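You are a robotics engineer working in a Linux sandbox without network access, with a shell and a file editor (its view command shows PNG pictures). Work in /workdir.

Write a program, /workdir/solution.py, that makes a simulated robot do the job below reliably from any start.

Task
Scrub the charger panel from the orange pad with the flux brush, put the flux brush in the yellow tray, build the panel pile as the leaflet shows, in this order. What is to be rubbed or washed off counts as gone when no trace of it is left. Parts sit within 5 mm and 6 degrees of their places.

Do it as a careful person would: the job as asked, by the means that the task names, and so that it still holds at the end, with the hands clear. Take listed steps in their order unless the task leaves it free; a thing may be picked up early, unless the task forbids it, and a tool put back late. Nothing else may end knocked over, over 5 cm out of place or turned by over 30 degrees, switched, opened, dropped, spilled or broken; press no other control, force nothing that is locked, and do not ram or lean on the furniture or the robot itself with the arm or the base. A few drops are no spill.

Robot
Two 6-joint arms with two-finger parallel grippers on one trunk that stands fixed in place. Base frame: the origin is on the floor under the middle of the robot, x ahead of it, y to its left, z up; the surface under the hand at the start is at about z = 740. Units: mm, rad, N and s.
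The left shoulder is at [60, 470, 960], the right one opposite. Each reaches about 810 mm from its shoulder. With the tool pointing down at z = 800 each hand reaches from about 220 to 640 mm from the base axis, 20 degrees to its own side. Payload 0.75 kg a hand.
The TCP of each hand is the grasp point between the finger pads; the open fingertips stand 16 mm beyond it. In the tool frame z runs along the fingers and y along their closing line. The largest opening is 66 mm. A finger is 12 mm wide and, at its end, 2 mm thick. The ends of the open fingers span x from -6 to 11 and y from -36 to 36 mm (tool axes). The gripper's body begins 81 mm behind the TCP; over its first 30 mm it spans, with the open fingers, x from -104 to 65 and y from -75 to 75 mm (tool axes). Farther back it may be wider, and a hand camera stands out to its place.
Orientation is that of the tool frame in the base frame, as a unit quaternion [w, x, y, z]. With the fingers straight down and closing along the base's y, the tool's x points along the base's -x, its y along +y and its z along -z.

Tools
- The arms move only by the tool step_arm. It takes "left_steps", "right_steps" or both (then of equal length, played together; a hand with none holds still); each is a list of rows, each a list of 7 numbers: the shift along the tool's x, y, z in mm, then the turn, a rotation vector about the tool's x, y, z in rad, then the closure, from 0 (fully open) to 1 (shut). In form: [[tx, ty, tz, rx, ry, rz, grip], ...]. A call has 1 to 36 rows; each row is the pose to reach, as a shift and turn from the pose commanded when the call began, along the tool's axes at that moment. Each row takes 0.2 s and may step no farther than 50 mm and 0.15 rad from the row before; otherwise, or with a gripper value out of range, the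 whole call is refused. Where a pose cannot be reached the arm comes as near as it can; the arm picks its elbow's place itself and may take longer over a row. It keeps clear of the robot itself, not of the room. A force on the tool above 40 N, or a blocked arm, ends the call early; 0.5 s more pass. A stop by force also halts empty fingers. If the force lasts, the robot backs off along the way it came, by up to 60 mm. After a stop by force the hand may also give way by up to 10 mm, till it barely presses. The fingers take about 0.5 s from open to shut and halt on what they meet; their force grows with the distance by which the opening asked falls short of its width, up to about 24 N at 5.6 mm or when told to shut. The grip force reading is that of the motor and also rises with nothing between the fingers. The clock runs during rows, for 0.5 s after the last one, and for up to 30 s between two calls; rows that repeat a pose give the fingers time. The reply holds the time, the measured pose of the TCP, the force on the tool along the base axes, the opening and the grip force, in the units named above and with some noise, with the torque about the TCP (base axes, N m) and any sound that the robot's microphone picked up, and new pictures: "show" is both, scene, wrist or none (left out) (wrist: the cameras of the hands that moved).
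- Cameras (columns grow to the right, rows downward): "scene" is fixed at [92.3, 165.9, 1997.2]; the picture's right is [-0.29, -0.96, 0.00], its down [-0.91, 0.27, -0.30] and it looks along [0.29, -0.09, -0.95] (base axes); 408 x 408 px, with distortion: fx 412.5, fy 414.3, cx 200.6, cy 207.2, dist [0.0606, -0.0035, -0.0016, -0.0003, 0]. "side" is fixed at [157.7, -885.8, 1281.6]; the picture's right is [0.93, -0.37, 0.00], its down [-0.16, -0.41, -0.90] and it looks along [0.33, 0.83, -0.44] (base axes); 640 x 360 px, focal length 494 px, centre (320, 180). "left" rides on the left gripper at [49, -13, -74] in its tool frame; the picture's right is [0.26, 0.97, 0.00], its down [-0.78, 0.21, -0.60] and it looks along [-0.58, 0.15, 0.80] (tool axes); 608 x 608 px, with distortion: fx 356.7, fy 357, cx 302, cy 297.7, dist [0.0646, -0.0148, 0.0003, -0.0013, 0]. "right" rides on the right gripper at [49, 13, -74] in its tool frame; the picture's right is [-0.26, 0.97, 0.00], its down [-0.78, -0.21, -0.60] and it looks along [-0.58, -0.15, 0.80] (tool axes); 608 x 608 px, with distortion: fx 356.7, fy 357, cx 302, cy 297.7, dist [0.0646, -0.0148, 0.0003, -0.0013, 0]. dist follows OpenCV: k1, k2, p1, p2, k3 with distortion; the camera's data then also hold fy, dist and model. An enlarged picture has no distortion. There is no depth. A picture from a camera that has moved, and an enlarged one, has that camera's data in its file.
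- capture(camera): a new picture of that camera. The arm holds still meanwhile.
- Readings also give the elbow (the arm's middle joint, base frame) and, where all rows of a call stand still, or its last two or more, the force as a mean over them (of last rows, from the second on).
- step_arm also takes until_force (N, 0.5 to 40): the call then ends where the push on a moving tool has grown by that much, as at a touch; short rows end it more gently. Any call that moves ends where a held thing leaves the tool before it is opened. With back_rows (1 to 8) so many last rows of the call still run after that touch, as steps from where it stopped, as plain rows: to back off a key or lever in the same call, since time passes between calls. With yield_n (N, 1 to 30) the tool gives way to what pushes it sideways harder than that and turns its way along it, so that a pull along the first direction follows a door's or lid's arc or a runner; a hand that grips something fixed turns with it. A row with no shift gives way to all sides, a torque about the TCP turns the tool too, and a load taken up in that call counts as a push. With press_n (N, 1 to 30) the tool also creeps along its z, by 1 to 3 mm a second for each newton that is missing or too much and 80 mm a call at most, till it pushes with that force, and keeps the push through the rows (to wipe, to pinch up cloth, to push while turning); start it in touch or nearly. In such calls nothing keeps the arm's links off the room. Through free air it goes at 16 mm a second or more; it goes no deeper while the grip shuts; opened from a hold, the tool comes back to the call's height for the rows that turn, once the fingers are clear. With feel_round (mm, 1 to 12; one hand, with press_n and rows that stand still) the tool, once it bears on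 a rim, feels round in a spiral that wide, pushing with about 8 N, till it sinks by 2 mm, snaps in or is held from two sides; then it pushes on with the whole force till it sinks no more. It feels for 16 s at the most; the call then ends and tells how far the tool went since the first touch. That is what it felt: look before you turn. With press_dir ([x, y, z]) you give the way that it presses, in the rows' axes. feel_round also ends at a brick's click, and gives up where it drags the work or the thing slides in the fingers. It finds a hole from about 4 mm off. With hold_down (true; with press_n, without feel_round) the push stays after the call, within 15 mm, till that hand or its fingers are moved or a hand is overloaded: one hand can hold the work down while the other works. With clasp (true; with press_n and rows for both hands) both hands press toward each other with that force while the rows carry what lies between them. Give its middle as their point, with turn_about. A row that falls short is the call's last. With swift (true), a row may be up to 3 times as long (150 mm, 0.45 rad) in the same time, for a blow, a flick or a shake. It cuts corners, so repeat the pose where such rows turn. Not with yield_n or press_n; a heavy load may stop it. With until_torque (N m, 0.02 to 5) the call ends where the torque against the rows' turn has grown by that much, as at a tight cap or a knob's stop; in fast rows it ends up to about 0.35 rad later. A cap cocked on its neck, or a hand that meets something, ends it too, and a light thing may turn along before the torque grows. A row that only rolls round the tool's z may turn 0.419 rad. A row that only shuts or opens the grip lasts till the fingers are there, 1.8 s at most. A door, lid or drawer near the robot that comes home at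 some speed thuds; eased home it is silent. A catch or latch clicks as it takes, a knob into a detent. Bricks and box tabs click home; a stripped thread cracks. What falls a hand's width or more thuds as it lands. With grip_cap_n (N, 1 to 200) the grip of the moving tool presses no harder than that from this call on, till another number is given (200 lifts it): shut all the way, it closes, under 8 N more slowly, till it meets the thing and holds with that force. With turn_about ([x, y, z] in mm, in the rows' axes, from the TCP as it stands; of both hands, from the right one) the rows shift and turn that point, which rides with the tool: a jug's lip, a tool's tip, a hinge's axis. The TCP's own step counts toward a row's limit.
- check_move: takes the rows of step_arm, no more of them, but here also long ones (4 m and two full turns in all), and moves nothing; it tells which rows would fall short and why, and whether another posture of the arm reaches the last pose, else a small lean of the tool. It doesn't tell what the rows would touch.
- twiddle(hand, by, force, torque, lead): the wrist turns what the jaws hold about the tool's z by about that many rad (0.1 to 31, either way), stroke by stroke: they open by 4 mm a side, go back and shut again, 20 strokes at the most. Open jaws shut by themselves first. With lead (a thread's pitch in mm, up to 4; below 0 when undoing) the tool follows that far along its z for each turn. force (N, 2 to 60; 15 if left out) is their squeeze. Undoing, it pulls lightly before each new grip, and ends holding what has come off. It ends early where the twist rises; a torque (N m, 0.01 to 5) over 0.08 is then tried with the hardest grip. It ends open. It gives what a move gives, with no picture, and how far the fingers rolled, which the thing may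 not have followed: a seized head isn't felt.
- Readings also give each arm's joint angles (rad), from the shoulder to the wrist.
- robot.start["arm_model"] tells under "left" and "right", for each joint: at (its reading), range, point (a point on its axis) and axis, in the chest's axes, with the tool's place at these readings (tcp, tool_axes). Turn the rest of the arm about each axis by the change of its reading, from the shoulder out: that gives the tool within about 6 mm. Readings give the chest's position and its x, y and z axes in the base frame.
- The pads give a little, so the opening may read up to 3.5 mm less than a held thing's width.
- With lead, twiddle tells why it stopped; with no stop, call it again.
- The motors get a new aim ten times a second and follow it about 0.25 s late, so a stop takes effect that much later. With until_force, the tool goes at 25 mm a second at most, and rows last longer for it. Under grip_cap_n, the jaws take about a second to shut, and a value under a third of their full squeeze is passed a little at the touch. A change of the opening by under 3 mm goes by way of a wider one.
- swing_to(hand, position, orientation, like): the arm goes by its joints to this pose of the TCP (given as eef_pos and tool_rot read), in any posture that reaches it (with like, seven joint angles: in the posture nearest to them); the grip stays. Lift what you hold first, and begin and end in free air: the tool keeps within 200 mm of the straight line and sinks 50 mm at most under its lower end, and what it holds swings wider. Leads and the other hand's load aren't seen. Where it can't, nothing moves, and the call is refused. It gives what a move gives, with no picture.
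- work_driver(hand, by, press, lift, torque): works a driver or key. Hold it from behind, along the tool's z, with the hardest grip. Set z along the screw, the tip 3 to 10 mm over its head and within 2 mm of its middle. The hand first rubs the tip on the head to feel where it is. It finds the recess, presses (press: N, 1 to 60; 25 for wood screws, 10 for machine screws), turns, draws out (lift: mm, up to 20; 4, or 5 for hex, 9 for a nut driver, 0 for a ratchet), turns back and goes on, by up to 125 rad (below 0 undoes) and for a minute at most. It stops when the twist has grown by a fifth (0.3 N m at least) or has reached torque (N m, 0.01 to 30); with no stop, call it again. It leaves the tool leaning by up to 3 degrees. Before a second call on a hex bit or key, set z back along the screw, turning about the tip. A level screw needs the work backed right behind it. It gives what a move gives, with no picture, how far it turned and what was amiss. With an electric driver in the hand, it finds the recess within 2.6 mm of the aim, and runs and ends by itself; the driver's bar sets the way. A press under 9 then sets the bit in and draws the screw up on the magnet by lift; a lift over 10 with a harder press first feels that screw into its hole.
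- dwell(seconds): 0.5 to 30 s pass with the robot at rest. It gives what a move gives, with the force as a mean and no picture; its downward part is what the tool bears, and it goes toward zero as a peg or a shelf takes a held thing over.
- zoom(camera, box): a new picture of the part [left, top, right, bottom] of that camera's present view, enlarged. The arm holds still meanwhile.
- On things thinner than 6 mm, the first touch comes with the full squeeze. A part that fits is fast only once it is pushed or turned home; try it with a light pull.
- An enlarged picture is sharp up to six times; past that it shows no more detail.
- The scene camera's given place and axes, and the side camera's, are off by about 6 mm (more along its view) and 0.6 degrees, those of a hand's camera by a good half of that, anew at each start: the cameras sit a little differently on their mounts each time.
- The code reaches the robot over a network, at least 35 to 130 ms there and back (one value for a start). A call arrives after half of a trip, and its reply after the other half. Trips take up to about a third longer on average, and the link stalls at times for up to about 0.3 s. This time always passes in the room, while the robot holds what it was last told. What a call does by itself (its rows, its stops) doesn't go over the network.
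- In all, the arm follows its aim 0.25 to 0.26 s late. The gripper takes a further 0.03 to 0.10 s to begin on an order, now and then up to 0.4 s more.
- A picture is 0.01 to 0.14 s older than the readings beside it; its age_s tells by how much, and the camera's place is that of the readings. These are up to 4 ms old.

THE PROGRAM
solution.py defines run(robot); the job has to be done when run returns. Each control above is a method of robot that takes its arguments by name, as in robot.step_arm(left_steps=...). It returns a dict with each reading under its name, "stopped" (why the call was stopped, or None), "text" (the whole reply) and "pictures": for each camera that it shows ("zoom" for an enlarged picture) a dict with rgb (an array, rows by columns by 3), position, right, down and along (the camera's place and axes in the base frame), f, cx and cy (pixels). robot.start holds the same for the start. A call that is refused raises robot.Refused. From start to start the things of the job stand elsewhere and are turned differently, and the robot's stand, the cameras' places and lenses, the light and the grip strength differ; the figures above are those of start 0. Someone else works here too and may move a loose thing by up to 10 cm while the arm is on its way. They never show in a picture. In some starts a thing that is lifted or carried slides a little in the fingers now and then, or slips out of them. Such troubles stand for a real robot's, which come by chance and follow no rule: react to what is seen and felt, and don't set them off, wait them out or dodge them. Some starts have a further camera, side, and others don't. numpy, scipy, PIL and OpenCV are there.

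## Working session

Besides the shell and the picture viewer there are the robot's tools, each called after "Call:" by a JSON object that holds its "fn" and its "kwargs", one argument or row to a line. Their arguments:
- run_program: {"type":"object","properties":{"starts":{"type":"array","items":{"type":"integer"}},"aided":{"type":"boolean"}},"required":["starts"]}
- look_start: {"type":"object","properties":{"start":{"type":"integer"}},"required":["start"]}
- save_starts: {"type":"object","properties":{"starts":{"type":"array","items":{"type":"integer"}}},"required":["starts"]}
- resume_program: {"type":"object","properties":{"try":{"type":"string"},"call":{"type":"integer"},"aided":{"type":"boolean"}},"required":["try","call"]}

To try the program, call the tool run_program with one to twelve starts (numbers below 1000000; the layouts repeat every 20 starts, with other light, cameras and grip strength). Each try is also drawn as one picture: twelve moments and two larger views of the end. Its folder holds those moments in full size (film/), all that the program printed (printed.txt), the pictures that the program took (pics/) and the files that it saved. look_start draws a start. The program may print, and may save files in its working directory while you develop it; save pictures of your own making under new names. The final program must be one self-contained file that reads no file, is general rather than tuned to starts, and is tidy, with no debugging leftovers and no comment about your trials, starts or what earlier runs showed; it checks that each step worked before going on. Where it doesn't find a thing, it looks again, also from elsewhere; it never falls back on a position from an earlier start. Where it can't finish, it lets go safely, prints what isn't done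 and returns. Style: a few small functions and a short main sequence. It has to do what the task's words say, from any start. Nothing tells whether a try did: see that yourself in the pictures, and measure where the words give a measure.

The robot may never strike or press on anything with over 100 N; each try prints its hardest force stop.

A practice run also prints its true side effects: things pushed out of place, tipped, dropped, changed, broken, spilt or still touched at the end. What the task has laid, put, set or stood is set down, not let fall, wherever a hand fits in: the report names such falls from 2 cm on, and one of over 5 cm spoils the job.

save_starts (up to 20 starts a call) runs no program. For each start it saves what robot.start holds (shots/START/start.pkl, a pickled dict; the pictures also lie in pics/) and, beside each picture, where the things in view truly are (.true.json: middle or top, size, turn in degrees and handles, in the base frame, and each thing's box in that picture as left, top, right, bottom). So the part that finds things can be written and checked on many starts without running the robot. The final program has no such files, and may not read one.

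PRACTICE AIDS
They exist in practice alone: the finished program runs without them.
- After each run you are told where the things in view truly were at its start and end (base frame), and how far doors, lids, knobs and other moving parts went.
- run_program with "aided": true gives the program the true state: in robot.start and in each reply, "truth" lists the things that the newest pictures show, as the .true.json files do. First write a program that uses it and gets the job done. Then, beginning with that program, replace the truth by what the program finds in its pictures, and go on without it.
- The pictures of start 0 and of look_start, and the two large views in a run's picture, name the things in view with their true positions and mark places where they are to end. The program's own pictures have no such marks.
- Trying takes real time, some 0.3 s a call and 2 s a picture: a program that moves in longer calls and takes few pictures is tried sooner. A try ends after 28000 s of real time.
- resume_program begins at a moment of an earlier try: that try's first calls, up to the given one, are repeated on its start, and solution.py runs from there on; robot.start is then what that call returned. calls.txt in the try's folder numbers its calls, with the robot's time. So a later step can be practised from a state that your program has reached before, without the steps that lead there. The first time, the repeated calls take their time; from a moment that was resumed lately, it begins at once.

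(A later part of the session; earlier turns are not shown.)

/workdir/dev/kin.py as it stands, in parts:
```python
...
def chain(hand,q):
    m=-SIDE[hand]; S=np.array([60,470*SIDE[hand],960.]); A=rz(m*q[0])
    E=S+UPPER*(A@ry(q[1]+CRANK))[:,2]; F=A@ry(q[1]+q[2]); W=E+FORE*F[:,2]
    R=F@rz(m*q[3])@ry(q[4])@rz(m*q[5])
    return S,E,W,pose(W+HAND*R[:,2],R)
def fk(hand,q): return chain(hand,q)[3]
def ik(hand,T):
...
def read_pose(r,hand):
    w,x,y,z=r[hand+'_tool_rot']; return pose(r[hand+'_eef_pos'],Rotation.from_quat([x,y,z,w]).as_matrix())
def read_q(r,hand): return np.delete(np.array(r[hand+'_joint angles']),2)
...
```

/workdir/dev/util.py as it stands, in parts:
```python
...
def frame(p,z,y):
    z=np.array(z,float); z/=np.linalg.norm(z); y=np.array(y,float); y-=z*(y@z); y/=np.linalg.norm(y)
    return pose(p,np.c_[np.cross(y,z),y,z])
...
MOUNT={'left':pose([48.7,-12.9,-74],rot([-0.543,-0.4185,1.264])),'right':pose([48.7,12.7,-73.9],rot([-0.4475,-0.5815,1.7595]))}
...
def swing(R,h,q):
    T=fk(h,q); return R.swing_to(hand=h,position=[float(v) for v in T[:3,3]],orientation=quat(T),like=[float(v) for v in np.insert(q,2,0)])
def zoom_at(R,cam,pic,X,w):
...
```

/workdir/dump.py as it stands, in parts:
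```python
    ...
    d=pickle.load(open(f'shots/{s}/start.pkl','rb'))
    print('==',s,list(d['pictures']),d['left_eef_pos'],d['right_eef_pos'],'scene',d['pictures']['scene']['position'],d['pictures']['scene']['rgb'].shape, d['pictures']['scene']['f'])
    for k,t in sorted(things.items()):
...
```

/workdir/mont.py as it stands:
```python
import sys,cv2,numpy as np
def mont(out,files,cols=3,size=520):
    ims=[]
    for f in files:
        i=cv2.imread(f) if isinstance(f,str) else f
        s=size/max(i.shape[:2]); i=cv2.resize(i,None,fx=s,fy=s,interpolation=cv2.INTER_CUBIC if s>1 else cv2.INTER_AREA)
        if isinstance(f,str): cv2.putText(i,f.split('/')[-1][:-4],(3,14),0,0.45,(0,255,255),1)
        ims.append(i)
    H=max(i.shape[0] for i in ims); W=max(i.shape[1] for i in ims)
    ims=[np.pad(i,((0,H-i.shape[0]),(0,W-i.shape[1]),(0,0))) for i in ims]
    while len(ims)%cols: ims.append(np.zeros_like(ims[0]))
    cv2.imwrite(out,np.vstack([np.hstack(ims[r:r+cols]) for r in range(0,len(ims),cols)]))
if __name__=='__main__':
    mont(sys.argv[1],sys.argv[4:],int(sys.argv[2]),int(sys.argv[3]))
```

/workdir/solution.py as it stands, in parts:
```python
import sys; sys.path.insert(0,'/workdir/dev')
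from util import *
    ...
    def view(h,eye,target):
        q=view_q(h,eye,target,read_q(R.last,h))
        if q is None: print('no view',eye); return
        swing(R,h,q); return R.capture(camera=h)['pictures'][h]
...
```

View /workdir/pics/a.png

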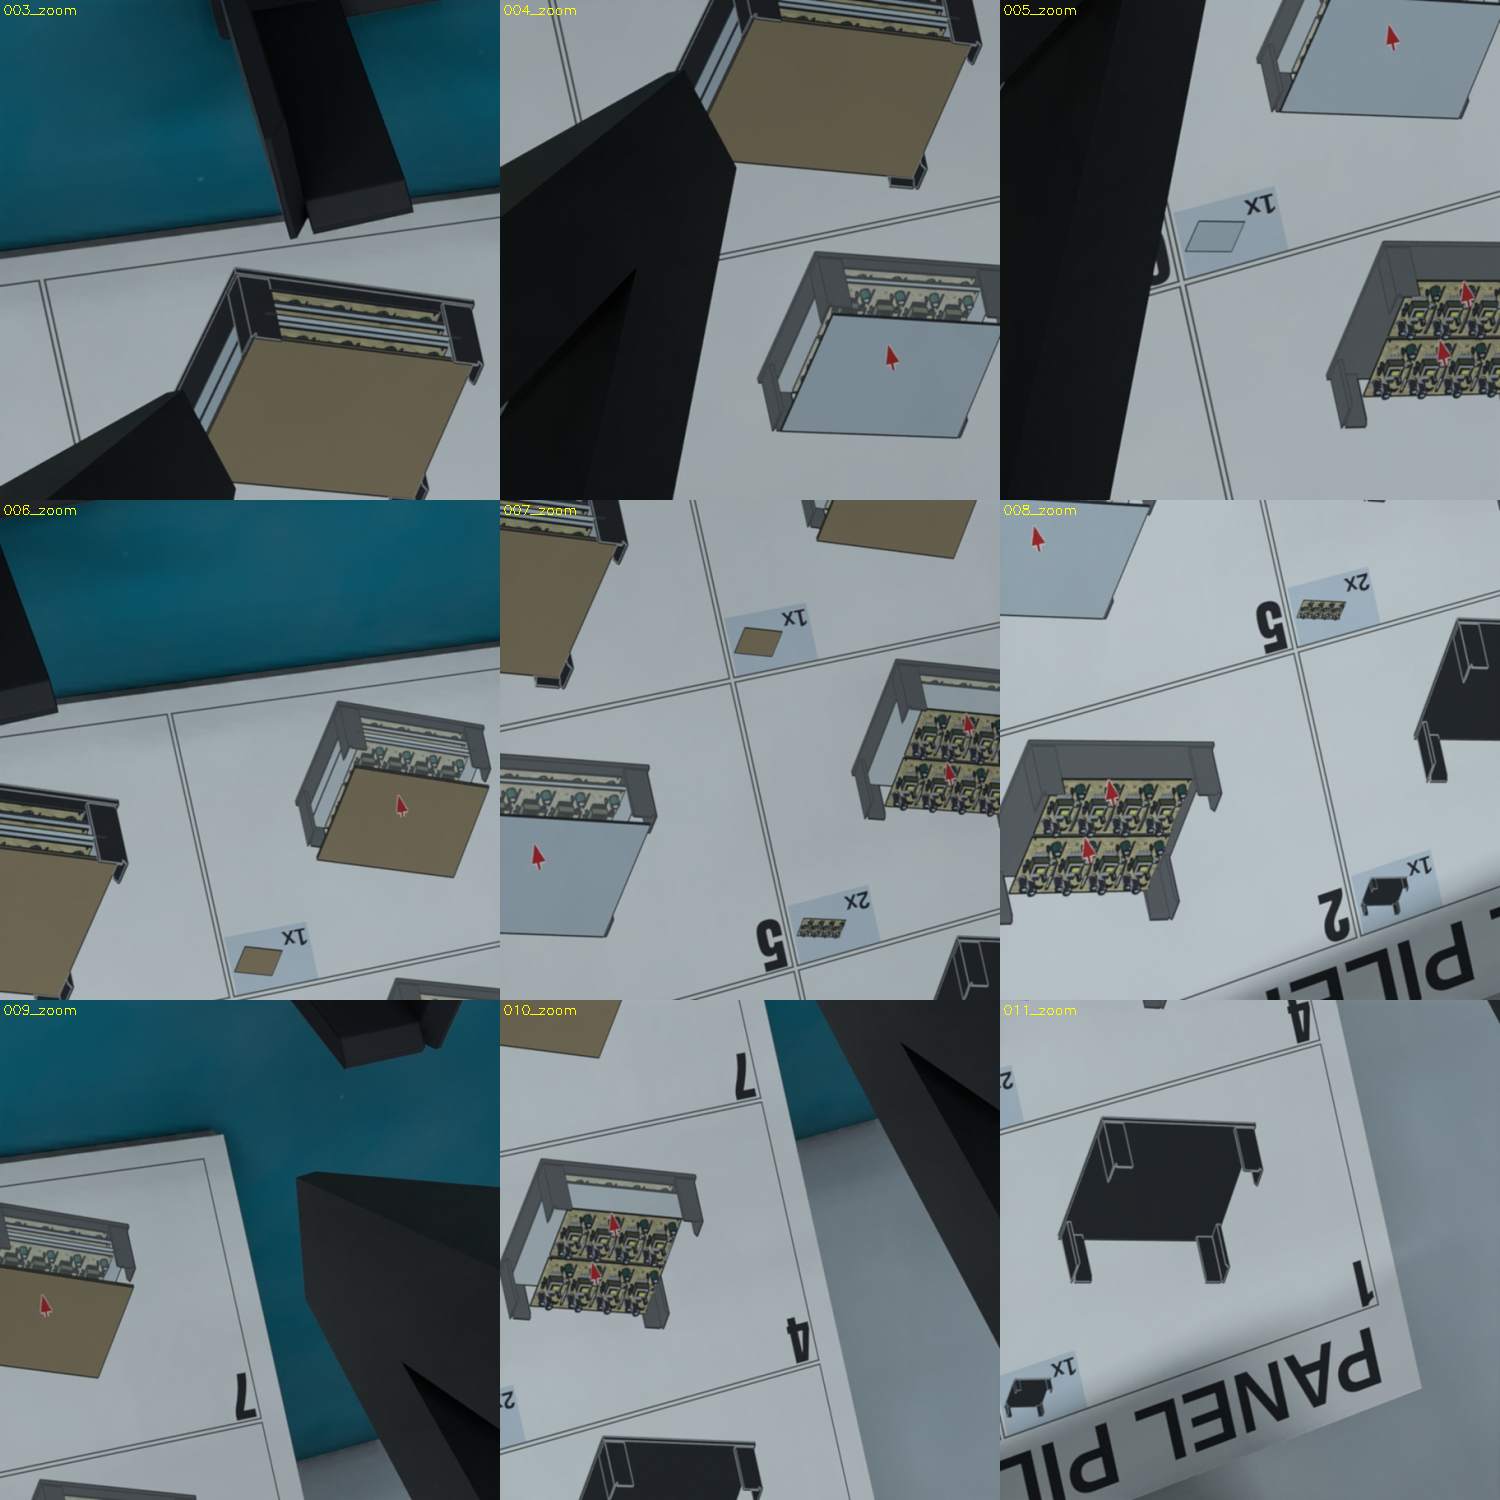

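```bash
cd /workdir && python3 - <<'E'
import cv2,numpy as np
im=cv2.imread('runs/006_start0/pics/008_zoom.png')[270:530,0:300]
im=cv2.rotate(cv2.resize(im,None,fx=4,fy=4,interpolation=cv2.INTER_CUBIC),cv2.ROTATE_180)
im=(255*(im/255.)**0.7).astype(np.uint8)
for x in range(0,1200,100):
    cv2.putText(im,str(x),(x,12),0,0.4,(0,0,255))
    for y in range(0,1040,100): cv2.circle(im,(x,y),2,(0,0,255),-1); cv2.putText(im,str(y),(0,y),0,0.4,(0,0,255))
cv2.imwrite('pics/a.png',im)
E
```

```text
(no output)
```

View /workdir/pics/a.png

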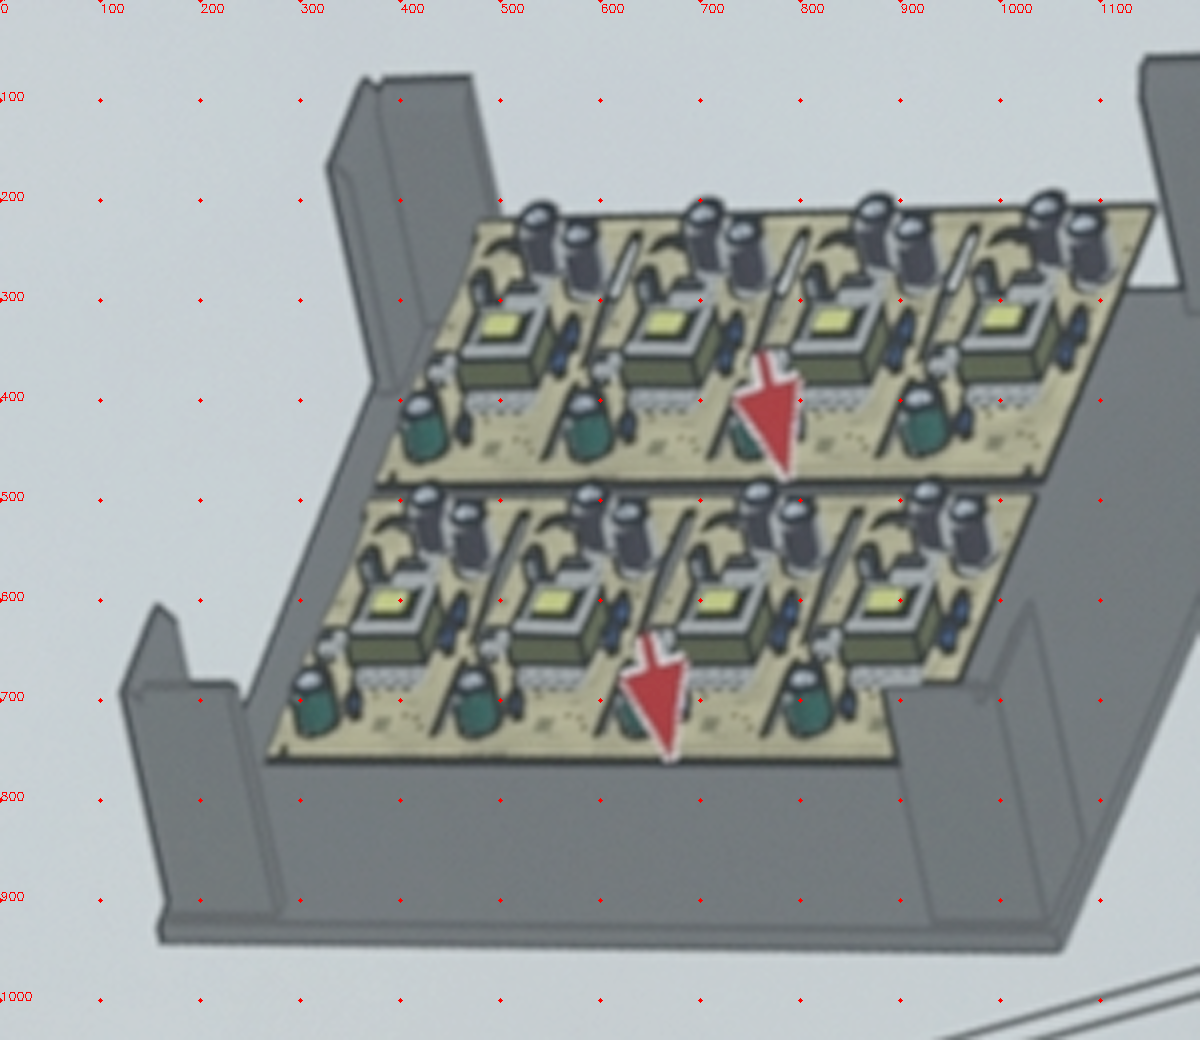

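```bash
mkdir -p /workdir/src && cd /workdir && cat > src/a_base.py <<'E'
import itertools
from dataclasses import dataclass, replace

import cv2
import numpy as np
from scipy.optimize import least_squares
from scipy.spatial.transform import Rotation

BENCH = 740.0
DEG = np.pi / 180
UP = np.array([0.0, 0.0, 1.0])


class Trouble(Exception):
    """A step did not work."""


# ---------------------------------------------------------------- poses

def rot(vector):
    return cv2.Rodrigues(np.asarray(vector, float))[0]


def pose(shift=(0, 0, 0), turn=(0, 0, 0)):
    T = np.eye(4)
    T[:3, :3], T[:3, 3] = rot(turn), shift
    return T


def flat(x, y, yaw, z=BENCH):
    return pose((x, y, z), (0, 0, yaw))


def axes(point, z, y):
    """The frame at a point with this z axis and a y axis as near to the given one as can be."""
    z = np.asarray(z, float) / np.linalg.norm(z)
    x = np.cross(y, z) / np.linalg.norm(np.cross(y, z))
    return np.vstack([np.c_[x, np.cross(z, x), z, point], [0, 0, 0, 1]])


def inv(T):
    return np.linalg.inv(T)


def twist(T):
    """Shift and rotation vector of a pose."""
    return np.r_[T[:3, 3], Rotation.from_matrix(T[:3, :3]).as_rotvec()]


def apply(T, points):
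    return np.asarray(points, float) @ T[:3, :3].T + T[:3, 3]


def yaw_of(T):
    return np.arctan2(T[1, 0], T[0, 0])


def raised(T, height):
    return pose((0, 0, height)) @ T


def distance(A, B):
    return np.linalg.norm(A[:3, 3] - B[:3, 3])


def spread(mm, degrees):
    return np.r_[np.broadcast_to(mm, 3), np.broadcast_to(degrees, 3) * DEG].astype(float)

E
cat > dev/vis0.py <<'E'
import sys; sys.path.insert(0,'/workdir/src')
from a_base import *
TEAL=(25,100,120)
def prism(outline,low,high,top,side=None,bottom=None):
    outline=np.asarray(outline,float); side=side or top
    return np.r_[np.c_[outline,np.full(len(outline),low)],np.c_[outline,np.full(len(outline),high)]],top,side,bottom or side
def rect(x,y,length,width): return np.array([[-1,-1],[1,-1],[1,1],[-1,1]])*[length/2,width/2]+[x,y]
def disc(x,y,r): a=np.arange(12)*np.pi/6; return np.c_[x+r*np.cos(a),y+r*np.sin(a)]
def along(outline,z,gap):
    o=np.asarray(outline,float); return [(*p,z) for a,b in zip(o,np.roll(o,-1,0)) for p in np.linspace(a,b,max(1,round(np.linalg.norm(b-a)/gap)),endpoint=False)]
def panel_model():
    beige,dark,steel=(170,170,138),(45,48,52),(175,190,212)
    parts=[prism(rect(0,0,160,86),0,1.6,beige,(110,110,85),(50,190,185))]; marks=along(rect(0,0,160,86),1.6,27)
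    for x in (-60,-20,20,60):
        parts+=[prism(rect(x+3,-8,14,20),1.6,5,dark),prism(rect(x+3,-8,18.4,16),3,15,(75,88,55),(70,80,45)),prism(rect(x+3,-8,16,14),15,15.5,dark),prism(rect(x+3,-8,10.8,10.6),15.5,16.4,(200,215,130)),
                prism(rect(x-14.5,-7,4.6,6.5),1.6,5,dark),prism(rect(x,15.5,9.4,6.6),1.6,5,dark)]
        marks.append((x+3,-8,16.4))
        for dx,y,r,h,sleeve in ((-10,-31.1,4.9,14.6,(35,105,95)),(2,27,4.9,17.1,(62,62,82)),(12.9,21,4.9,17.1,(62,62,82)),(-10,16,2.5,9.6,(62,70,85))):
            parts+=[prism(disc(x+dx,y,r),1.6,h-.1,sleeve),prism(disc(x+dx,y,r*.7),h-.1,h,steel)]; marks.append((x+dx,y,h))
        parts+=[prism(rect(x+dx,y,2.8,5.8),4,10,(35,85,170)) for dx,y in ((15.5,1),(15.5,-7.5),(-1.5,-28.5))]
        if x<60: parts+=[prism(s,1.6,1.7,(15,50,60)) for s in (rect(x+20,-23,2,24),[(x+19.7,-5),(x+20.3,-5),(x+21.5,37),(x+18.5,37)])]
    return parts,np.array(marks)
MODELS={'panel':panel_model()}
@dataclass(eq=False)
class Thing:
    kind:str
    T:np.ndarray
@dataclass
class View:
    rgb:np.ndarray
    K:np.ndarray
    C:np.ndarray
    hidden:np.ndarray=None
    def pixels(self,points):
        p=apply(inv(self.C),points); return p[...,:2]/np.maximum(p[...,2:],1)*self.K[[0,1],[0,1]]+self.K[:2,2]
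    def scaled(self,k):
        K=self.K*[[k],[k],[1]]; K[:2,2]+=(k-1)/2
        return View(cv2.resize(self.rgb,None,fx=k,fy=k,interpolation=cv2.INTER_AREA),K,self.C)
def view_of(p):
    K=np.array([[p['f'],0,p['cx']],[0,p.get('fy',p['f']),p['cy']],[0,0,1.]]); rgb=np.asarray(p['rgb'],np.uint8)
    if 'dist' in p: rgb=cv2.undistort(rgb,K,np.asarray(p['dist'],float))
    return View(rgb,K,axes(p['position'],p['along'],p['down']))
def draw(view,things,fine=3):
    h,w=view.rgb.shape[:2]; image=np.full((h*fine,w*fine,4),(*TEAL,0),np.uint8); jobs=[]
    for n,thing in enumerate(things,1):
        for corners,top,side,bottom in MODELS[thing.kind][0]:
            X=apply(thing.T,corners); mid=X.mean(0)
            if ((X-view.C[:3,3])@view.C[:3,2]).min()>10: jobs.append((round(mid[2],1),-np.linalg.norm(mid-view.C[:3,3]),n,X,top,side,bottom))
    for _,_,n,X,top,side,bottom in sorted(jobs,key=lambda j:j[:2]):
        u=np.round(((view.pixels(X)+.5)*fine-.5)*16).astype(np.int32); low,high=np.split(u,2)
        cv2.fillConvexPoly(image,cv2.convexHull(u),(*side,n),shift=4)
        if cv2.contourArea(high,True)<0: cv2.fillConvexPoly(image,high,(*top,n),shift=4)
        if cv2.contourArea(low,True)>0: cv2.fillConvexPoly(image,low,(*bottom,n),shift=4)
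    return cv2.GaussianBlur(cv2.resize(image[...,:3],(w,h),interpolation=cv2.INTER_AREA),(0,0),.7),image[fine//2::fine,fine//2::fine,3]
def match(view,drawn,points,reach,half):
    out=[]; pad=half+reach; real=cv2.copyMakeBorder(view.rgb,pad,pad,pad,pad,cv2.BORDER_REPLICATE); h,w=drawn.shape[:2]
    for X,u in zip(points,view.pixels(points)):
        x,y=np.round(u).astype(int)
        if not(half<=x<w-half and half<=y<h-half): continue
        patch=drawn[y-half:y+half+1,x-half:x+half+1]
        if patch.std((0,1)).max()<3: continue
        score=cv2.matchTemplate(real[y:y+2*pad+1,x:x+2*pad+1],patch,cv2.TM_CCOEFF_NORMED)
        gy,gx=np.gradient(patch.astype(float),axis=(0,1)); g=np.c_[gx.ravel(),gy.ravel()]; e,V=np.linalg.eigh(g.T@g); e=np.clip(e/e[1]*1.15-.15,0,1)
        d=np.mgrid[-reach:reach+1,-reach:reach+1]; j,i=np.unravel_index(np.argmax((score-.03*(d**2).sum(0)/reach**2)[1:-1,1:-1]),(2*reach-1,)*2); s=score[j:j+3,i:i+3]
        if s[1,1]<.6: continue
        gr=np.array([s[1,2]-s[1,0],s[2,1]-s[0,1]])/2; xy=(s[2,2]+s[0,0]-s[0,2]-s[2,0])/4
        H=-np.array([[s[1,2]+s[1,0]-2*s[1,1],xy],[xy,s[2,1]+s[0,1]-2*s[1,1]]])
        step=np.clip(np.linalg.pinv(H,.1)@gr,-1,1)
        out.append((X,u+[i+1-reach,j+1-reach]+step,(V*np.sqrt(e)).T))
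    return [np.array(c) for c in zip(*out)]
def fit(view,things,frame,sigma,reaches=(10,4,3),start=np.zeros(6),half=10):
    x=start.copy(); back=inv(frame)
    motion=lambda x:frame@pose(x[:3],x[3:])@back
    for reach in reaches:
        D=motion(x); moved=[Thing(t.kind,D@t.T) for t in things]; drawn,_=draw(view,moved)
        found=match(view,drawn,np.vstack([apply(t.T,MODELS[t.kind][1]) for t in moved]),reach,half)
        if not found: return None
        X,U,W=found; X=apply(inv(D),X)
        miss=lambda x:np.einsum('nij,nj->ni',W,view.pixels(apply(motion(x),X))-U)
        for scale in (reach/2,1,.5):
            weight=1/np.sqrt(1+(miss(x)**2).sum(1,keepdims=True)/(scale*2)**2)
            s=least_squares(lambda x:np.r_[(miss(x)*weight).ravel()/.5,x/sigma],x,x_scale=[1,1,1,.01,.01,.01],max_nfev=8); x=s.x
    e=np.linalg.norm(miss(x),axis=1)
    return motion(x),x,(e<1).sum(),len(e),np.median(e),s.jac.T@s.jac
def coarse(view,things,reach,k=.25):
    small=view.scaled(k); drawn,own=draw(small,things); mask=cv2.dilate((own>0).astype(np.uint8),np.ones((5,5))); x,y,w,h=cv2.boundingRect(mask); r=int(reach*k)
    real=cv2.copyMakeBorder(small.rgb,r,r,r,r,cv2.BORDER_CONSTANT,value=TEAL)
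    s=cv2.matchTemplate(real[y:y+h+2*r,x:x+w+2*r],drawn[y:y+h,x:x+w],cv2.TM_CCOEFF_NORMED,mask=mask[y:y+h,x:x+w])
    _,best,_,at=cv2.minMaxLoc(np.nan_to_num(s,posinf=0)); return (np.array(at)-r)/k,best
E
cat > dev/t1.py <<'E'
import sys; sys.path[:0]=['/workdir/dev','/workdir']
from vis0 import *
import pickle,time,kin
from mont import mont
np.set_printoptions(precision=2,suppress=True,linewidth=170)
log=pickle.load(open('runs/006_start0/log.pkl','rb'))
P=[Thing('panel',flat(x,y,a*DEG)) for x,y,a in [(477,-185,85),(608,-192,-86),(375,246,67),(509,246,-88),(647,261,-106)]]
# relative poses from the scene camera
sv=view_of(pickle.load(open('shots/0/start.pkl','rb'))['pictures']['scene'])
out=[];ims=[];last=None
for n,k,r in log[12:]:
    if n=='swing_to': last=r
    if n!='capture': continue
    h=k['camera']; v=view_of(r['pictures'][h]); t0=time.time(); things=P[:2] if h=='right' else P[2:]
    d,sc=coarse(v,things,60); x0=np.r_[0,0,0,-d[1]/357,d[0]/357,0]
    f=fit(v,things,v.C,spread(15,5),(12,6,3,3),x0)
    D=f[0]; Ct=inv(D)@v.C; T=kin.read_pose(last,h); E=inv(T)@inv(D)@T
    print(h,d,round(sc,2),f[2],f[3],round(f[4],2),twist(E)*[1,1,1,57.3,57.3,57.3],kin.read_q(last,h),round(time.time()-t0,2))
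    out.append((h,last,v,Ct,f))
    if len(out) in (2,25): ims+=[v.rgb[...,::-1].copy(),draw(replace(v,C=Ct),things)[0][...,::-1].copy()]
mont('pics/a.png',ims,2,608); pickle.dump(out,open('dev/cal0.pkl','wb'))
E
python3 dev/t1.py
```

```text
right [-4. 12.] 0.49 60 68 0.63 [ 2.53  1.85 -4.03 -0.69  2.09  0.62] [0.55 0.44 1.63 0.2  0.65 2.58] 0.45
right [-12.   4.] 0.58 54 57 0.42 [ 0.28  4.14 -4.84 -2.27  1.05  0.76] [0.56 0.23 1.96 0.62 0.39 1.72] 0.53
right [-8. 12.] 0.51 49 52 0.41 [ 2.87  2.13 -2.94 -1.84  1.76  0.36] [0.63 0.45 1.51 0.24 0.9  1.86] 0.39
right [-16.   4.] 0.5 52 56 0.4 [-0.4   3.67 -4.59 -3.1   0.73  0.03] [0.33 0.36 1.8  0.94 0.85 1.2 ] 0.42
right [-8. 12.] 0.36 42 49 0.49 [ 2.47  0.96 -2.69 -2.49  1.9  -0.67] [0.39 0.83 0.99 0.58 1.42 1.71] 0.5
right [-16.   4.] 0.71 70 74 0.39 [ 1.6   3.48 -2.53 -3.04  0.05 -0.12] [0.56 0.42 1.58 0.39 1.11 0.85] 0.54
right [-20.  -4.] 0.62 45 51 0.4 [-0.91  6.78  1.47 -1.83 -2.21 -0.95] [ 0.86  0.7   1.1  -0.37  1.81 -0.3 ] 0.53
right [  8. -12.] 0.58 51 58 0.6 [-3.36 -1.75  0.14  1.7  -0.52 -0.4 ] [ 0.81  0.93  0.81 -0.58  1.55 -2.28] 0.5
right [-12. -12.] 0.79 75 76 0.27 [-0.72  1.11 -0.36 -1.41 -2.8  -0.87] [ 0.18  0.55  1.55  0.62  1.48 -0.38] 0.5
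right [-12.  -8.] 0.68 68 70 0.29 [-0.66  2.49  0.1  -1.43 -2.62 -0.56] [ 0.34  0.52  1.54  0.41  1.41 -0.35] 0.37
right [8. 0.] 0.74 61 61 0.31 [ 1.56 -4.03 -4.41  0.62  0.56  0.83] [ 1.    0.23  2.08 -1.33  0.48 -2.47] 0.37
right [-12. -12.] 0.63 56 57 0.36 [-3.54  5.3   0.96  0.19 -2.25  0.15] [ 0.64  0.44  1.53 -0.28  1.29 -0.9 ] 0.4
right [-12.  -8.] 0.78 74 75 0.25 [-0.65  2.48 -2.19 -2.4  -1.69 -0.02] [0.43 0.18 1.97 0.62 0.94 0.21] 0.38
right [ -8. -12.] 0.55 54 60 0.47 [-4.43  4.54  0.72  0.71 -1.75 -0.14] [ 0.73  0.91  0.83 -0.76  1.49 -1.4 ] 0.38
right [8. 0.] 0.52 59 63 0.47 [-0.   -1.01 -2.59  0.57  0.88  0.75] [ 0.68  0.66  1.35 -0.68  0.64 -2.82] 0.38
right [  4. -16.] 0.74 72 76 0.46 [-4.39 -1.5  -1.89  1.5  -1.08  0.03] [ 0.99  0.63  1.35 -0.88  1.29 -1.96] 0.4
right [-16.  -4.] 0.62 54 55 0.3 [-2.24  8.76  0.31 -1.41 -2.    0.09] [ 0.89  0.38  1.7  -0.49  1.3  -0.27] 0.38
right [-12.  12.] 0.74 75 75 0.34 [ 5.59  4.98 -1.02 -2.7   0.74 -0.3 ] [ 0.88  0.61  1.32 -0.11  1.36  1.09] 0.37
right [-12.  -4.] 0.74 74 76 0.33 [ 0.01  3.24 -3.22 -2.83 -0.58  0.01] [0.47 0.28 1.83 0.6  0.94 0.62] 0.38
right [-12. -12.] 0.51 59 63 0.39 [-4.73  2.92  1.71  0.33 -1.96 -0.99] [ 0.8   0.86  0.78 -0.55  1.89 -1.27] 0.39
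right [ -8. -16.] 0.66 65 72 0.4 [-5.04  3.57  0.9   0.67 -2.06 -0.3 ] [ 0.8   0.7   1.17 -0.57  1.54 -1.31] 0.4
right [-16.  -4.] 0.64 59 62 0.46 [ 1.    4.62 -0.46 -1.42 -2.07  0.14] [ 0.53  0.59  1.34 -0.11  1.22 -0.2 ] 0.42
left [8. 4.] 0.35 55 56 0.34 [-2.46 -1.85 -1.61 -0.46  1.35  3.39] [0.72 0.56 1.3  0.16 1.43 1.88] 0.43
left [16.  8.] 0.67 103 105 0.28 [-1.36 -3.98 -0.56  0.22  1.3   3.04] [0.71 0.2  1.82 0.24 1.19 1.13] 0.49
left [20.  8.] 0.46 69 70 0.31 [-0.95 -4.14 -1.42  0.4   1.29  3.35] [0.5  0.42 1.57 0.43 1.42 1.11] 0.43
left [12. -4.] 0.41 78 86 0.47 [-2.84 -3.61 -0.05 -0.52  0.16  2.72] [0.4  0.41 1.61 0.31 0.72 2.31] 0.51
left [ 8. -4.] 0.39 74 78 0.35 [-4.66 -2.81  0.26 -1.17  0.37  3.18] [ 0.62  0.79  0.89 -0.11  1.33  2.57] 0.53
left [8. 0.] 0.32 60 67 0.34 [-3.37 -2.67 -0.45 -0.67  0.82  3.21] [0.56 0.66 1.14 0.1  1.22 2.01] 0.51
left [12.  4.] 0.52 102 107 0.34 [-1.8  -3.67 -0.13  0.14  1.25  3.23] [0.62 0.58 1.25 0.13 1.37 1.23] 0.54
left [12.  0.] 0.33 56 63 0.42 [-1.85 -4.38  0.05 -0.31  0.42  2.72] [0.39 0.35 1.75 0.54 0.72 1.56] 0.5
left [24.  8.] 0.61 74 77 0.32 [-1.57 -4.52 -1.88  1.07  1.28  3.66] [0.6  0.53 1.4  0.24 1.72 0.56] 0.4
left [12. -8.] 0.37 60 63 0.45 [-3.03 -3.29 -0.79 -0.06  1.12  3.19] [0.34 0.7  1.04 0.34 1.16 1.32] 0.4
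left [8. 0.] 0.45 72 76 0.34 [-1.81 -2.63  0.84  0.33  1.13  3.47] [ 0.54  0.8   0.87 -0.02  1.46  0.91] 0.45
left [24.  8.] 0.61 75 78 0.28 [-1.43 -5.05 -2.16  1.06  1.25  3.63] [0.57 0.5  1.4  0.27 1.74 0.53] 0.49
left [ 24. -12.] 0.41 73 77 0.38 [-4.19 -4.88  1.09  1.39 -1.28  3.51] [ 0.99  0.42  1.6  -0.69  1.52 -1.43] 0.47
left [12.  4.] 0.54 103 107 0.31 [-1.42 -3.99 -0.58  0.83  1.25  3.35] [0.61 0.6  1.29 0.01 1.5  0.59] 0.64
left [12.  4.] 0.24 54 56 0.34 [-1.66 -2.13 -2.66 -0.1   1.43  3.8 ] [0.48 0.65 1.19 0.45 1.58 1.68] 0.39
left [8. 4.] 0.33 48 49 0.3 [-2.88 -1.54 -1.99 -0.35  1.42  3.24] [0.7  0.49 1.43 0.18 1.29 1.96] 0.38
left [ 8. -4.] 0.41 80 84 0.39 [-4.34 -2.65  0.73 -0.94 -0.05  3.01] [ 0.61  0.65  1.17 -0.15  1.11  2.67] 0.48
left [12.  4.] 0.41 66 69 0.32 [-1.9  -2.55 -1.56 -0.12  1.44  3.42] [0.69 0.5  1.42 0.23 1.4  1.58] 0.43
left [8. 0.] 0.36 74 75 0.33 [-3.03 -1.93  0.08 -0.59  0.98  3.22] [0.66 0.64 1.17 0.01 1.27 1.84] 0.48
left [16.  4.] 0.56 101 105 0.36 [-1.74 -4.1  -0.34  1.1   1.09  3.19] [ 0.59  0.56  1.37 -0.01  1.46  0.36] 0.47
left [8. 4.] 0.36 54 58 0.36 [-2.21 -1.86 -1.62 -0.34  1.43  3.47] [0.7  0.56 1.34 0.19 1.43 1.74] 0.41
left [12.  4.] 0.47 95 101 0.32 [-1.83 -3.28 -0.67 -0.01  1.24  3.33] [0.54 0.6  1.18 0.21 1.42 1.28] 0.49
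```

View /workdir/pics/a.png

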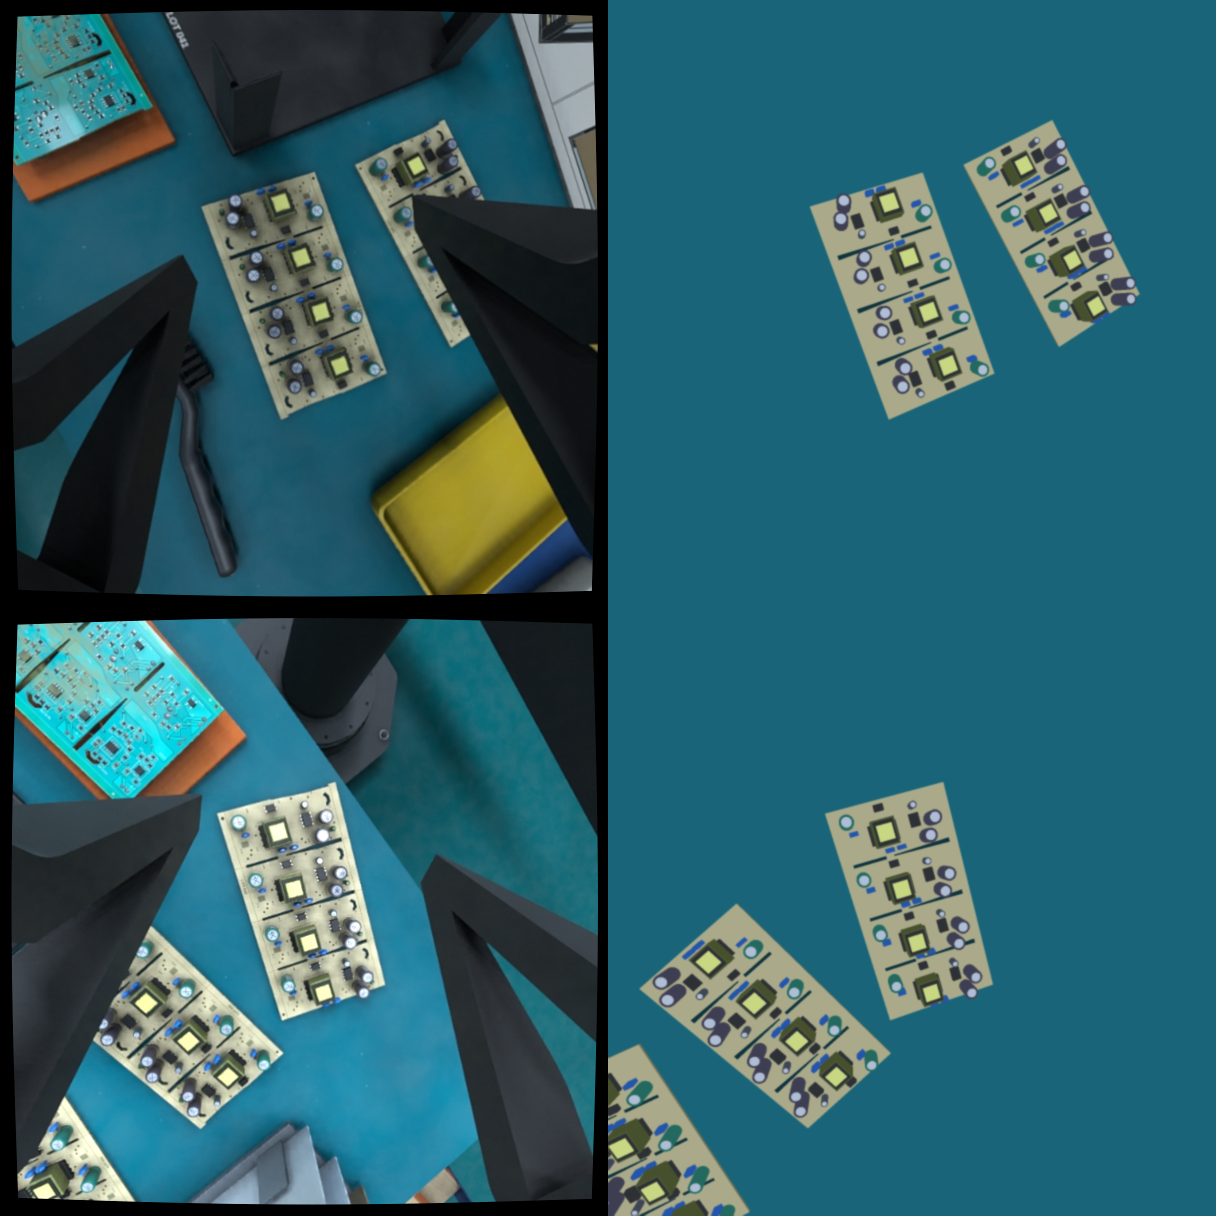

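```bash
cd /workdir && cat > dev/t2.py <<'E'
import sys; sys.path[:0]=['/workdir/dev','/workdir']
from vis0 import *
import pickle,kin
np.set_printoptions(precision=2,suppress=True,linewidth=170)
out=pickle.load(open('dev/cal0.pkl','rb'))
def torques(h,q):
    S,E,W,T=kin.chain(h,q); m=-kin.SIDE[h]; A=kin.rz(m*q[0]); F=A@kin.ry(q[1]+q[2])
    ax=[m*UP,A[:,1],A[:,1],m*F[:,2],(F@kin.rz(m*q[3]))[:,1],m*T[:3,2]]; at=[S,S,E,W,W,W]
    ms=[(1,.8,S+(E-S)*.65),(2,.73,E+(W-E)*.6),(5,.75,apply(T,[-8,0,-120]))]
    return np.array([sum(ax[j]@np.cross(p-at[j],-9.81*UP*w) for k,w,p in ms if k>=j) for j in range(6)])/1000
for h in ('right','left'):
    data=[]; prev=None
    for hh,r,v,Ct,f in out:
        if hh!=h: continue
        T=kin.read_pose(r,h); q=kin.read_q(r,h); q=min(kin.ik(h,T),key=lambda a:np.abs(a-q).sum())
        data.append((q,inv(T)@v.C,Ct,torques(h,q),np.sign(q-prev) if prev is not None else np.zeros(6),f[5])); prev=q
    M=data[0][1]; print(h,'mount spread',np.std([d[1][:3,3] for d in data],0))
    def res(x,use):
        r=[]
        for q,_,Ct,tau,sg,I in data:
            d=x[:6]+use[0]*x[12:18]*tau/[1,4,2.5,.5,.5,.05]+use[1]*x[18:24]*np.tanh(tau/[1,.1,.1,.03,.03,.01])+use[2]*x[24:30]*sg
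            C=pose(x[30:33],x[33:36]*DEG)@kin.fk(h,q+d*DEG)@M@pose(x[6:9],x[9:12]*DEG)
            e=twist(inv(C@inv(M))@Ct@inv(M)); r.append(np.r_[e[:3],e[3:]/DEG*4])
        return np.r_[np.ravel(r),x[:6]/3,x[6:9]/3,x[9:12]/.3,x[12:30]/2,x[30:]*use[3]]
    for use in ([0,0,0,30],[1,0,0,30],[0,1,0,30],[0,0,1,30],[1,1,1,30],[1,1,1,1]):
        s=least_squares(res,np.zeros(36),args=(use,)); e=s.fun[:len(data)*6].reshape(-1,6)/[1,1,1,4,4,4]
        print(use,'rms',e.std(0),'off',s.x[:6],'mount',s.x[6:12]); 
        for i,n in enumerate(['comp','play','dir']):
            if use[i]: print('     ',n,s.x[12+6*i:18+6*i])
E
python3 dev/t2.py
```

```text
right mount spread [0.31 0.37 0.14]
[0, 0, 0, 30] rms [0.85 0.97 0.52 0.19 0.17 0.18] off [-0.19 -0.19  0.29  1.7  -1.64 -1.01] mount [ 0.37 -0.44 -0.35  0.15  0.52  0.37]
[1, 0, 0, 30] rms [0.71 0.93 0.52 0.21 0.2  0.15] off [-0.21 -0.66 -0.35  1.65 -1.69 -0.93] mount [ 0.4  -0.7   0.11  0.26  0.54  0.39]
      comp [-0.    0.13  0.67  0.42  0.2  -0.16]
[0, 1, 0, 30] rms [0.79 0.9  0.55 0.22 0.19 0.15] off [-0.22 -0.19  0.23  1.69 -1.62 -0.99] mount [ 0.35 -0.57 -0.08  0.21  0.52  0.37]
      play [-0.   -0.08  0.1   0.13  0.04 -0.05]
[0, 0, 1, 30] rms [0.84 0.99 0.5  0.19 0.17 0.18] off [-0.19 -0.21  0.31  1.7  -1.63 -1.01] mount [ 0.35 -0.44 -0.29  0.14  0.52  0.37]
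      dir [ 0.01  0.03  0.02  0.04  0.04 -0.01]
[1, 1, 1, 30] rms [0.72 0.9  0.5  0.21 0.19 0.13] off [-0.21 -0.51 -0.09  1.65 -1.65 -0.94] mount [ 0.41 -0.73  0.29  0.26  0.54  0.38]
      comp [-0.    0.16  0.5   0.6   0.17 -0.38]
      play [-0.   -0.23 -0.04 -0.06  0.02  0.1 ]
      dir [ 0.01  0.01  0.03  0.08  0.06 -0.02]
[1, 1, 1, 1] rms [0.44 0.47 0.44 0.14 0.13 0.06] off [ 0.49  0.02  0.03  1.64 -1.36 -1.32] mount [ 0.22 -0.28 -0.59  0.14  0.4   0.28]
      comp [-0.    0.03 -0.5   0.1  -0.19 -0.18]
      play [-0.    0.01  0.01 -0.05  0.08  0.04]
      dir [-0.    0.03  0.05  0.1   0.07  0.02]
left mount spread [0.36 0.53 0.32]
[0, 0, 0, 30] rms [0.29 0.54 0.53 0.16 0.19 0.1 ] off [-0.47  0.15 -0.32  1.11  0.78 -3.89] mount [-2.98  1.71  1.37  0.14 -0.23 -0.09]
[1, 0, 0, 30] rms [0.29 0.52 0.52 0.17 0.19 0.09] off [-0.46  0.31 -0.67  1.13  0.74 -3.89] mount [-2.98  1.8   1.25  0.1  -0.22 -0.09]
      comp [ 0.   -0.08  0.27 -0.14 -0.18 -0.12]
[0, 1, 0, 30] rms [0.3  0.51 0.53 0.17 0.18 0.09] off [-0.45  0.12 -0.22  1.11  0.76 -3.88] mount [-2.99  1.83  1.23  0.11 -0.23 -0.09]
      play [-0.    0.05 -0.1  -0.05 -0.02 -0.02]
[0, 0, 1, 30] rms [0.23 0.49 0.5  0.15 0.19 0.1 ] off [-0.47  0.19 -0.36  1.12  0.79 -3.89] mount [-2.96  1.78  1.38  0.11 -0.22 -0.08]
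      dir [-0.01  0.04  0.06  0.04  0.04  0.01]
[1, 1, 1, 30] rms [0.28 0.49 0.49 0.16 0.17 0.1 ] off [-0.46  0.33 -0.66  1.11  0.74 -3.88] mount [-2.98  1.84  1.21  0.1  -0.22 -0.08]
      comp [ 0.   -0.15  0.47  0.22 -0.34 -0.54]
      play [ 0.    0.14 -0.29 -0.09  0.04  0.14]
      dir [-0.02  0.05  0.06  0.03  0.03  0.01]
[1, 1, 1, 1] rms [0.31 0.46 0.48 0.15 0.16 0.09] off [-0.29 -0.01 -0.5   1.09  0.58 -3.97] mount [-2.88  1.68  2.03  0.15 -0.21 -0.07]
      comp [-0.   -0.11  0.59  0.31 -0.33 -0.31]
      play [-0.   -0.01 -0.22 -0.08  0.05  0.11]
      dir [-0.02  0.04  0.05  0.03  0.02  0.01]
```

```bash
cd /workdir && cat > dev/t3.py <<'E'
exec(open('dev/t2.py').read().split("for h in ('right'")[0])
log=pickle.load(open('runs/006_start0/log.pkl','rb'))
for h in ('right','left'):
    rows=[];prev=None
    for i,(n,k,r) in enumerate(log):
        if n=='swing_to' and k['hand']==h:
            qc=np.delete(k['like'],2); T=kin.read_pose(r,h); q=min(kin.ik(h,T),key=lambda a:np.abs(a-qc).sum())
            if prev is not None: rows.append((q-qc,torques(h,q),np.sign(qc-prev),np.linalg.norm(T[:3,3]-k['position']),np.abs(qc-prev)))
            prev=qc
    e,tau,sg,d,mv=[np.array(c) for c in zip(*rows)]
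    print(h,d)
    for j in range(6):
        A=np.c_[np.ones(len(e)),tau[:,j],sg[:,j]]; c=np.linalg.lstsq(A,e[:,j]*1000,rcond=None)[0]; print(j,'mrad: const,per Nm,dir',c,'res',(e[:,j]*1000-A@c).std().round(2),'tau',tau[:,j].min().round(2),tau[:,j].max().round(2))
print([k for k in log[14][2]])
print([k for k in log[13][2]],log[13][2]['text'][:200])
E
python3 dev/t3.py
```

```text
right [17.89 14.52  9.68 15.19  9.   14.32  7.74  9.31 13.33 17.46 12.65  7.22 10.36 10.12 23.7  21.41 11.45  8.05 12.47  7.76 17.66 17.59  4.43]
0 mrad: const,per Nm,dir [ 0.34  0.   -2.1 ] res 1.49 tau 0.0 0.0
1 mrad: const,per Nm,dir [ -7.43   3.52 -15.46] res 2.03 tau 3.0 8.79
2 mrad: const,per Nm,dir [ 1.03  1.95 -9.02] res 2.74 tau 2.88 3.54
3 mrad: const,per Nm,dir [-0.51 12.9  -3.7 ] res 1.81 tau -0.3 0.37
4 mrad: const,per Nm,dir [ 0.09 13.09 -5.12] res 2.98 tau -0.21 0.22
5 mrad: const,per Nm,dir [ -0.54 100.74  -3.1 ] res 3.02 tau -0.02 0.04
left [ 3.08  8.13 10.83  7.36 18.43  9.12 21.46 18.32 16.62  5.32 11.39  8.28 13.47 12.39  7.79  7.49 15.39 10.05 15.48  9.88 16.14 16.05  8.77]
0 mrad: const,per Nm,dir [-0.07  0.   -0.56] res 2.01 tau 0.0 0.0
1 mrad: const,per Nm,dir [ 10.39   1.28 -13.38] res 4.93 tau 1.23 8.56
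2 mrad: const,per Nm,dir [ 2.19  1.75 -6.92] res 4.6 tau 2.96 3.6
3 mrad: const,per Nm,dir [-0.42  9.12 -4.08] res 1.64 tau -0.19 0.29
4 mrad: const,per Nm,dir [-1.22  4.6  -4.39] res 3.97 tau -0.24 0.17
5 mrad: const,per Nm,dir [ -0.11 114.53  -4.46] res 2.93 tau -0.02 0.02
['stopped', 'text', 'time', 'left_eef_pos', 'left_tool_rot', 'left_force', 'left_wrist_torque', 'left_grip_width', 'left_grip_force', 'left_joint angles', 'left_elbow', 'right_eef_pos', 'right_tool_rot', 'right_force', 'right_wrist_torque', 'right_grip_width', 'right_grip_force', 'right_joint angles', 'right_elbow', 'chest position', 'chest axes', 'truth', 'pictures']
['stopped', 'text', 'taken', 'truth', 'pictures'] taken
```

```bash
cd /workdir && cat > dev/cal_s0.py <<'E'
import sys; sys.path[:0]=['/workdir/dev','/workdir']
from vis0 import *
import pickle,kin,json
from util import MOUNT
from mont import mont
np.set_printoptions(precision=2,suppress=True,linewidth=170)
CAL={'right':([-0.19,-0.19,0.29,1.7,-1.64,-1.01],[0.37,-0.44,-0.35,0.15,0.52,0.37]),'left':([-0.47,0.15,-0.32,1.11,0.78,-3.89],[-2.98,1.71,1.37,0.14,-0.23,-0.09])}
def true_view(p,h,r):
    v=view_of(p); q0=kin.read_q(r,h); q=min(kin.ik(h,kin.read_pose(r,h)),key=lambda a:np.abs(a-q0).sum()); o,m=map(np.array,CAL[h])
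    v.C=kin.fk(h,q+o*DEG)@MOUNT[h]@pose(m[:3],m[3:]*DEG); return v
def rectify(v,T,xr,yr,z,k=4,step=10,gamma=.6):
    u,w=np.meshgrid(np.arange(xr[0],xr[1],1/k),np.arange(yr[1],yr[0],-1/k))
    o=cv2.remap(v.rgb[...,::-1],v.pixels(apply(T,np.stack([u,w,u*0+z],-1))).astype(np.float32),None,cv2.INTER_CUBIC); o=(255*(o/255.)**gamma).astype(np.uint8)
    for a in range(int(np.ceil(xr[0]/step))*step,xr[1],step):
        cv2.putText(o,str(a),(int((a-xr[0])*k)-8,12),0,0.35,(0,0,255))
        for b in range(int(np.ceil(yr[0]/step))*step,yr[1],step): cv2.circle(o,(int((a-xr[0])*k),int((yr[1]-b)*k)),1,(0,0,255),-1); cv2.putText(o,str(b),(0,int((yr[1]-b)*k)+4),0,0.35,(0,0,255))
    return o
def views(run):
    log=pickle.load(open(f'runs/{run}/log.pkl','rb')); out=[]; last=log[0][2]
    for n,k,r in log:
        if 'left_eef_pos' in r: last=r
        if n in('capture','zoom') and k['camera'] in CAL: out.append((n,k['camera'],true_view(list(r['pictures'].values())[0],k['camera'],last)))
    return out
E
python3 - <<'E'
exec(open('dev/cal_s0.py').read())
V=views('005_start0')
a=rectify(V[6][2],flat(371,-242,96*DEG),(-100,100),(-40,40),7,6)
b=rectify(V[10][2],flat(575,34,-89*DEG),(-120,120),(-112,112),4,2.5,20,.45)
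c=rectify(V[10][2],flat(575,34,-89*DEG),(-120,120),(-112,112),76,2.5,20,.45)
cv2.imwrite('pics/a.png',np.vstack([a,np.hstack([b,c])]))
E
```

```text
(no output)
```

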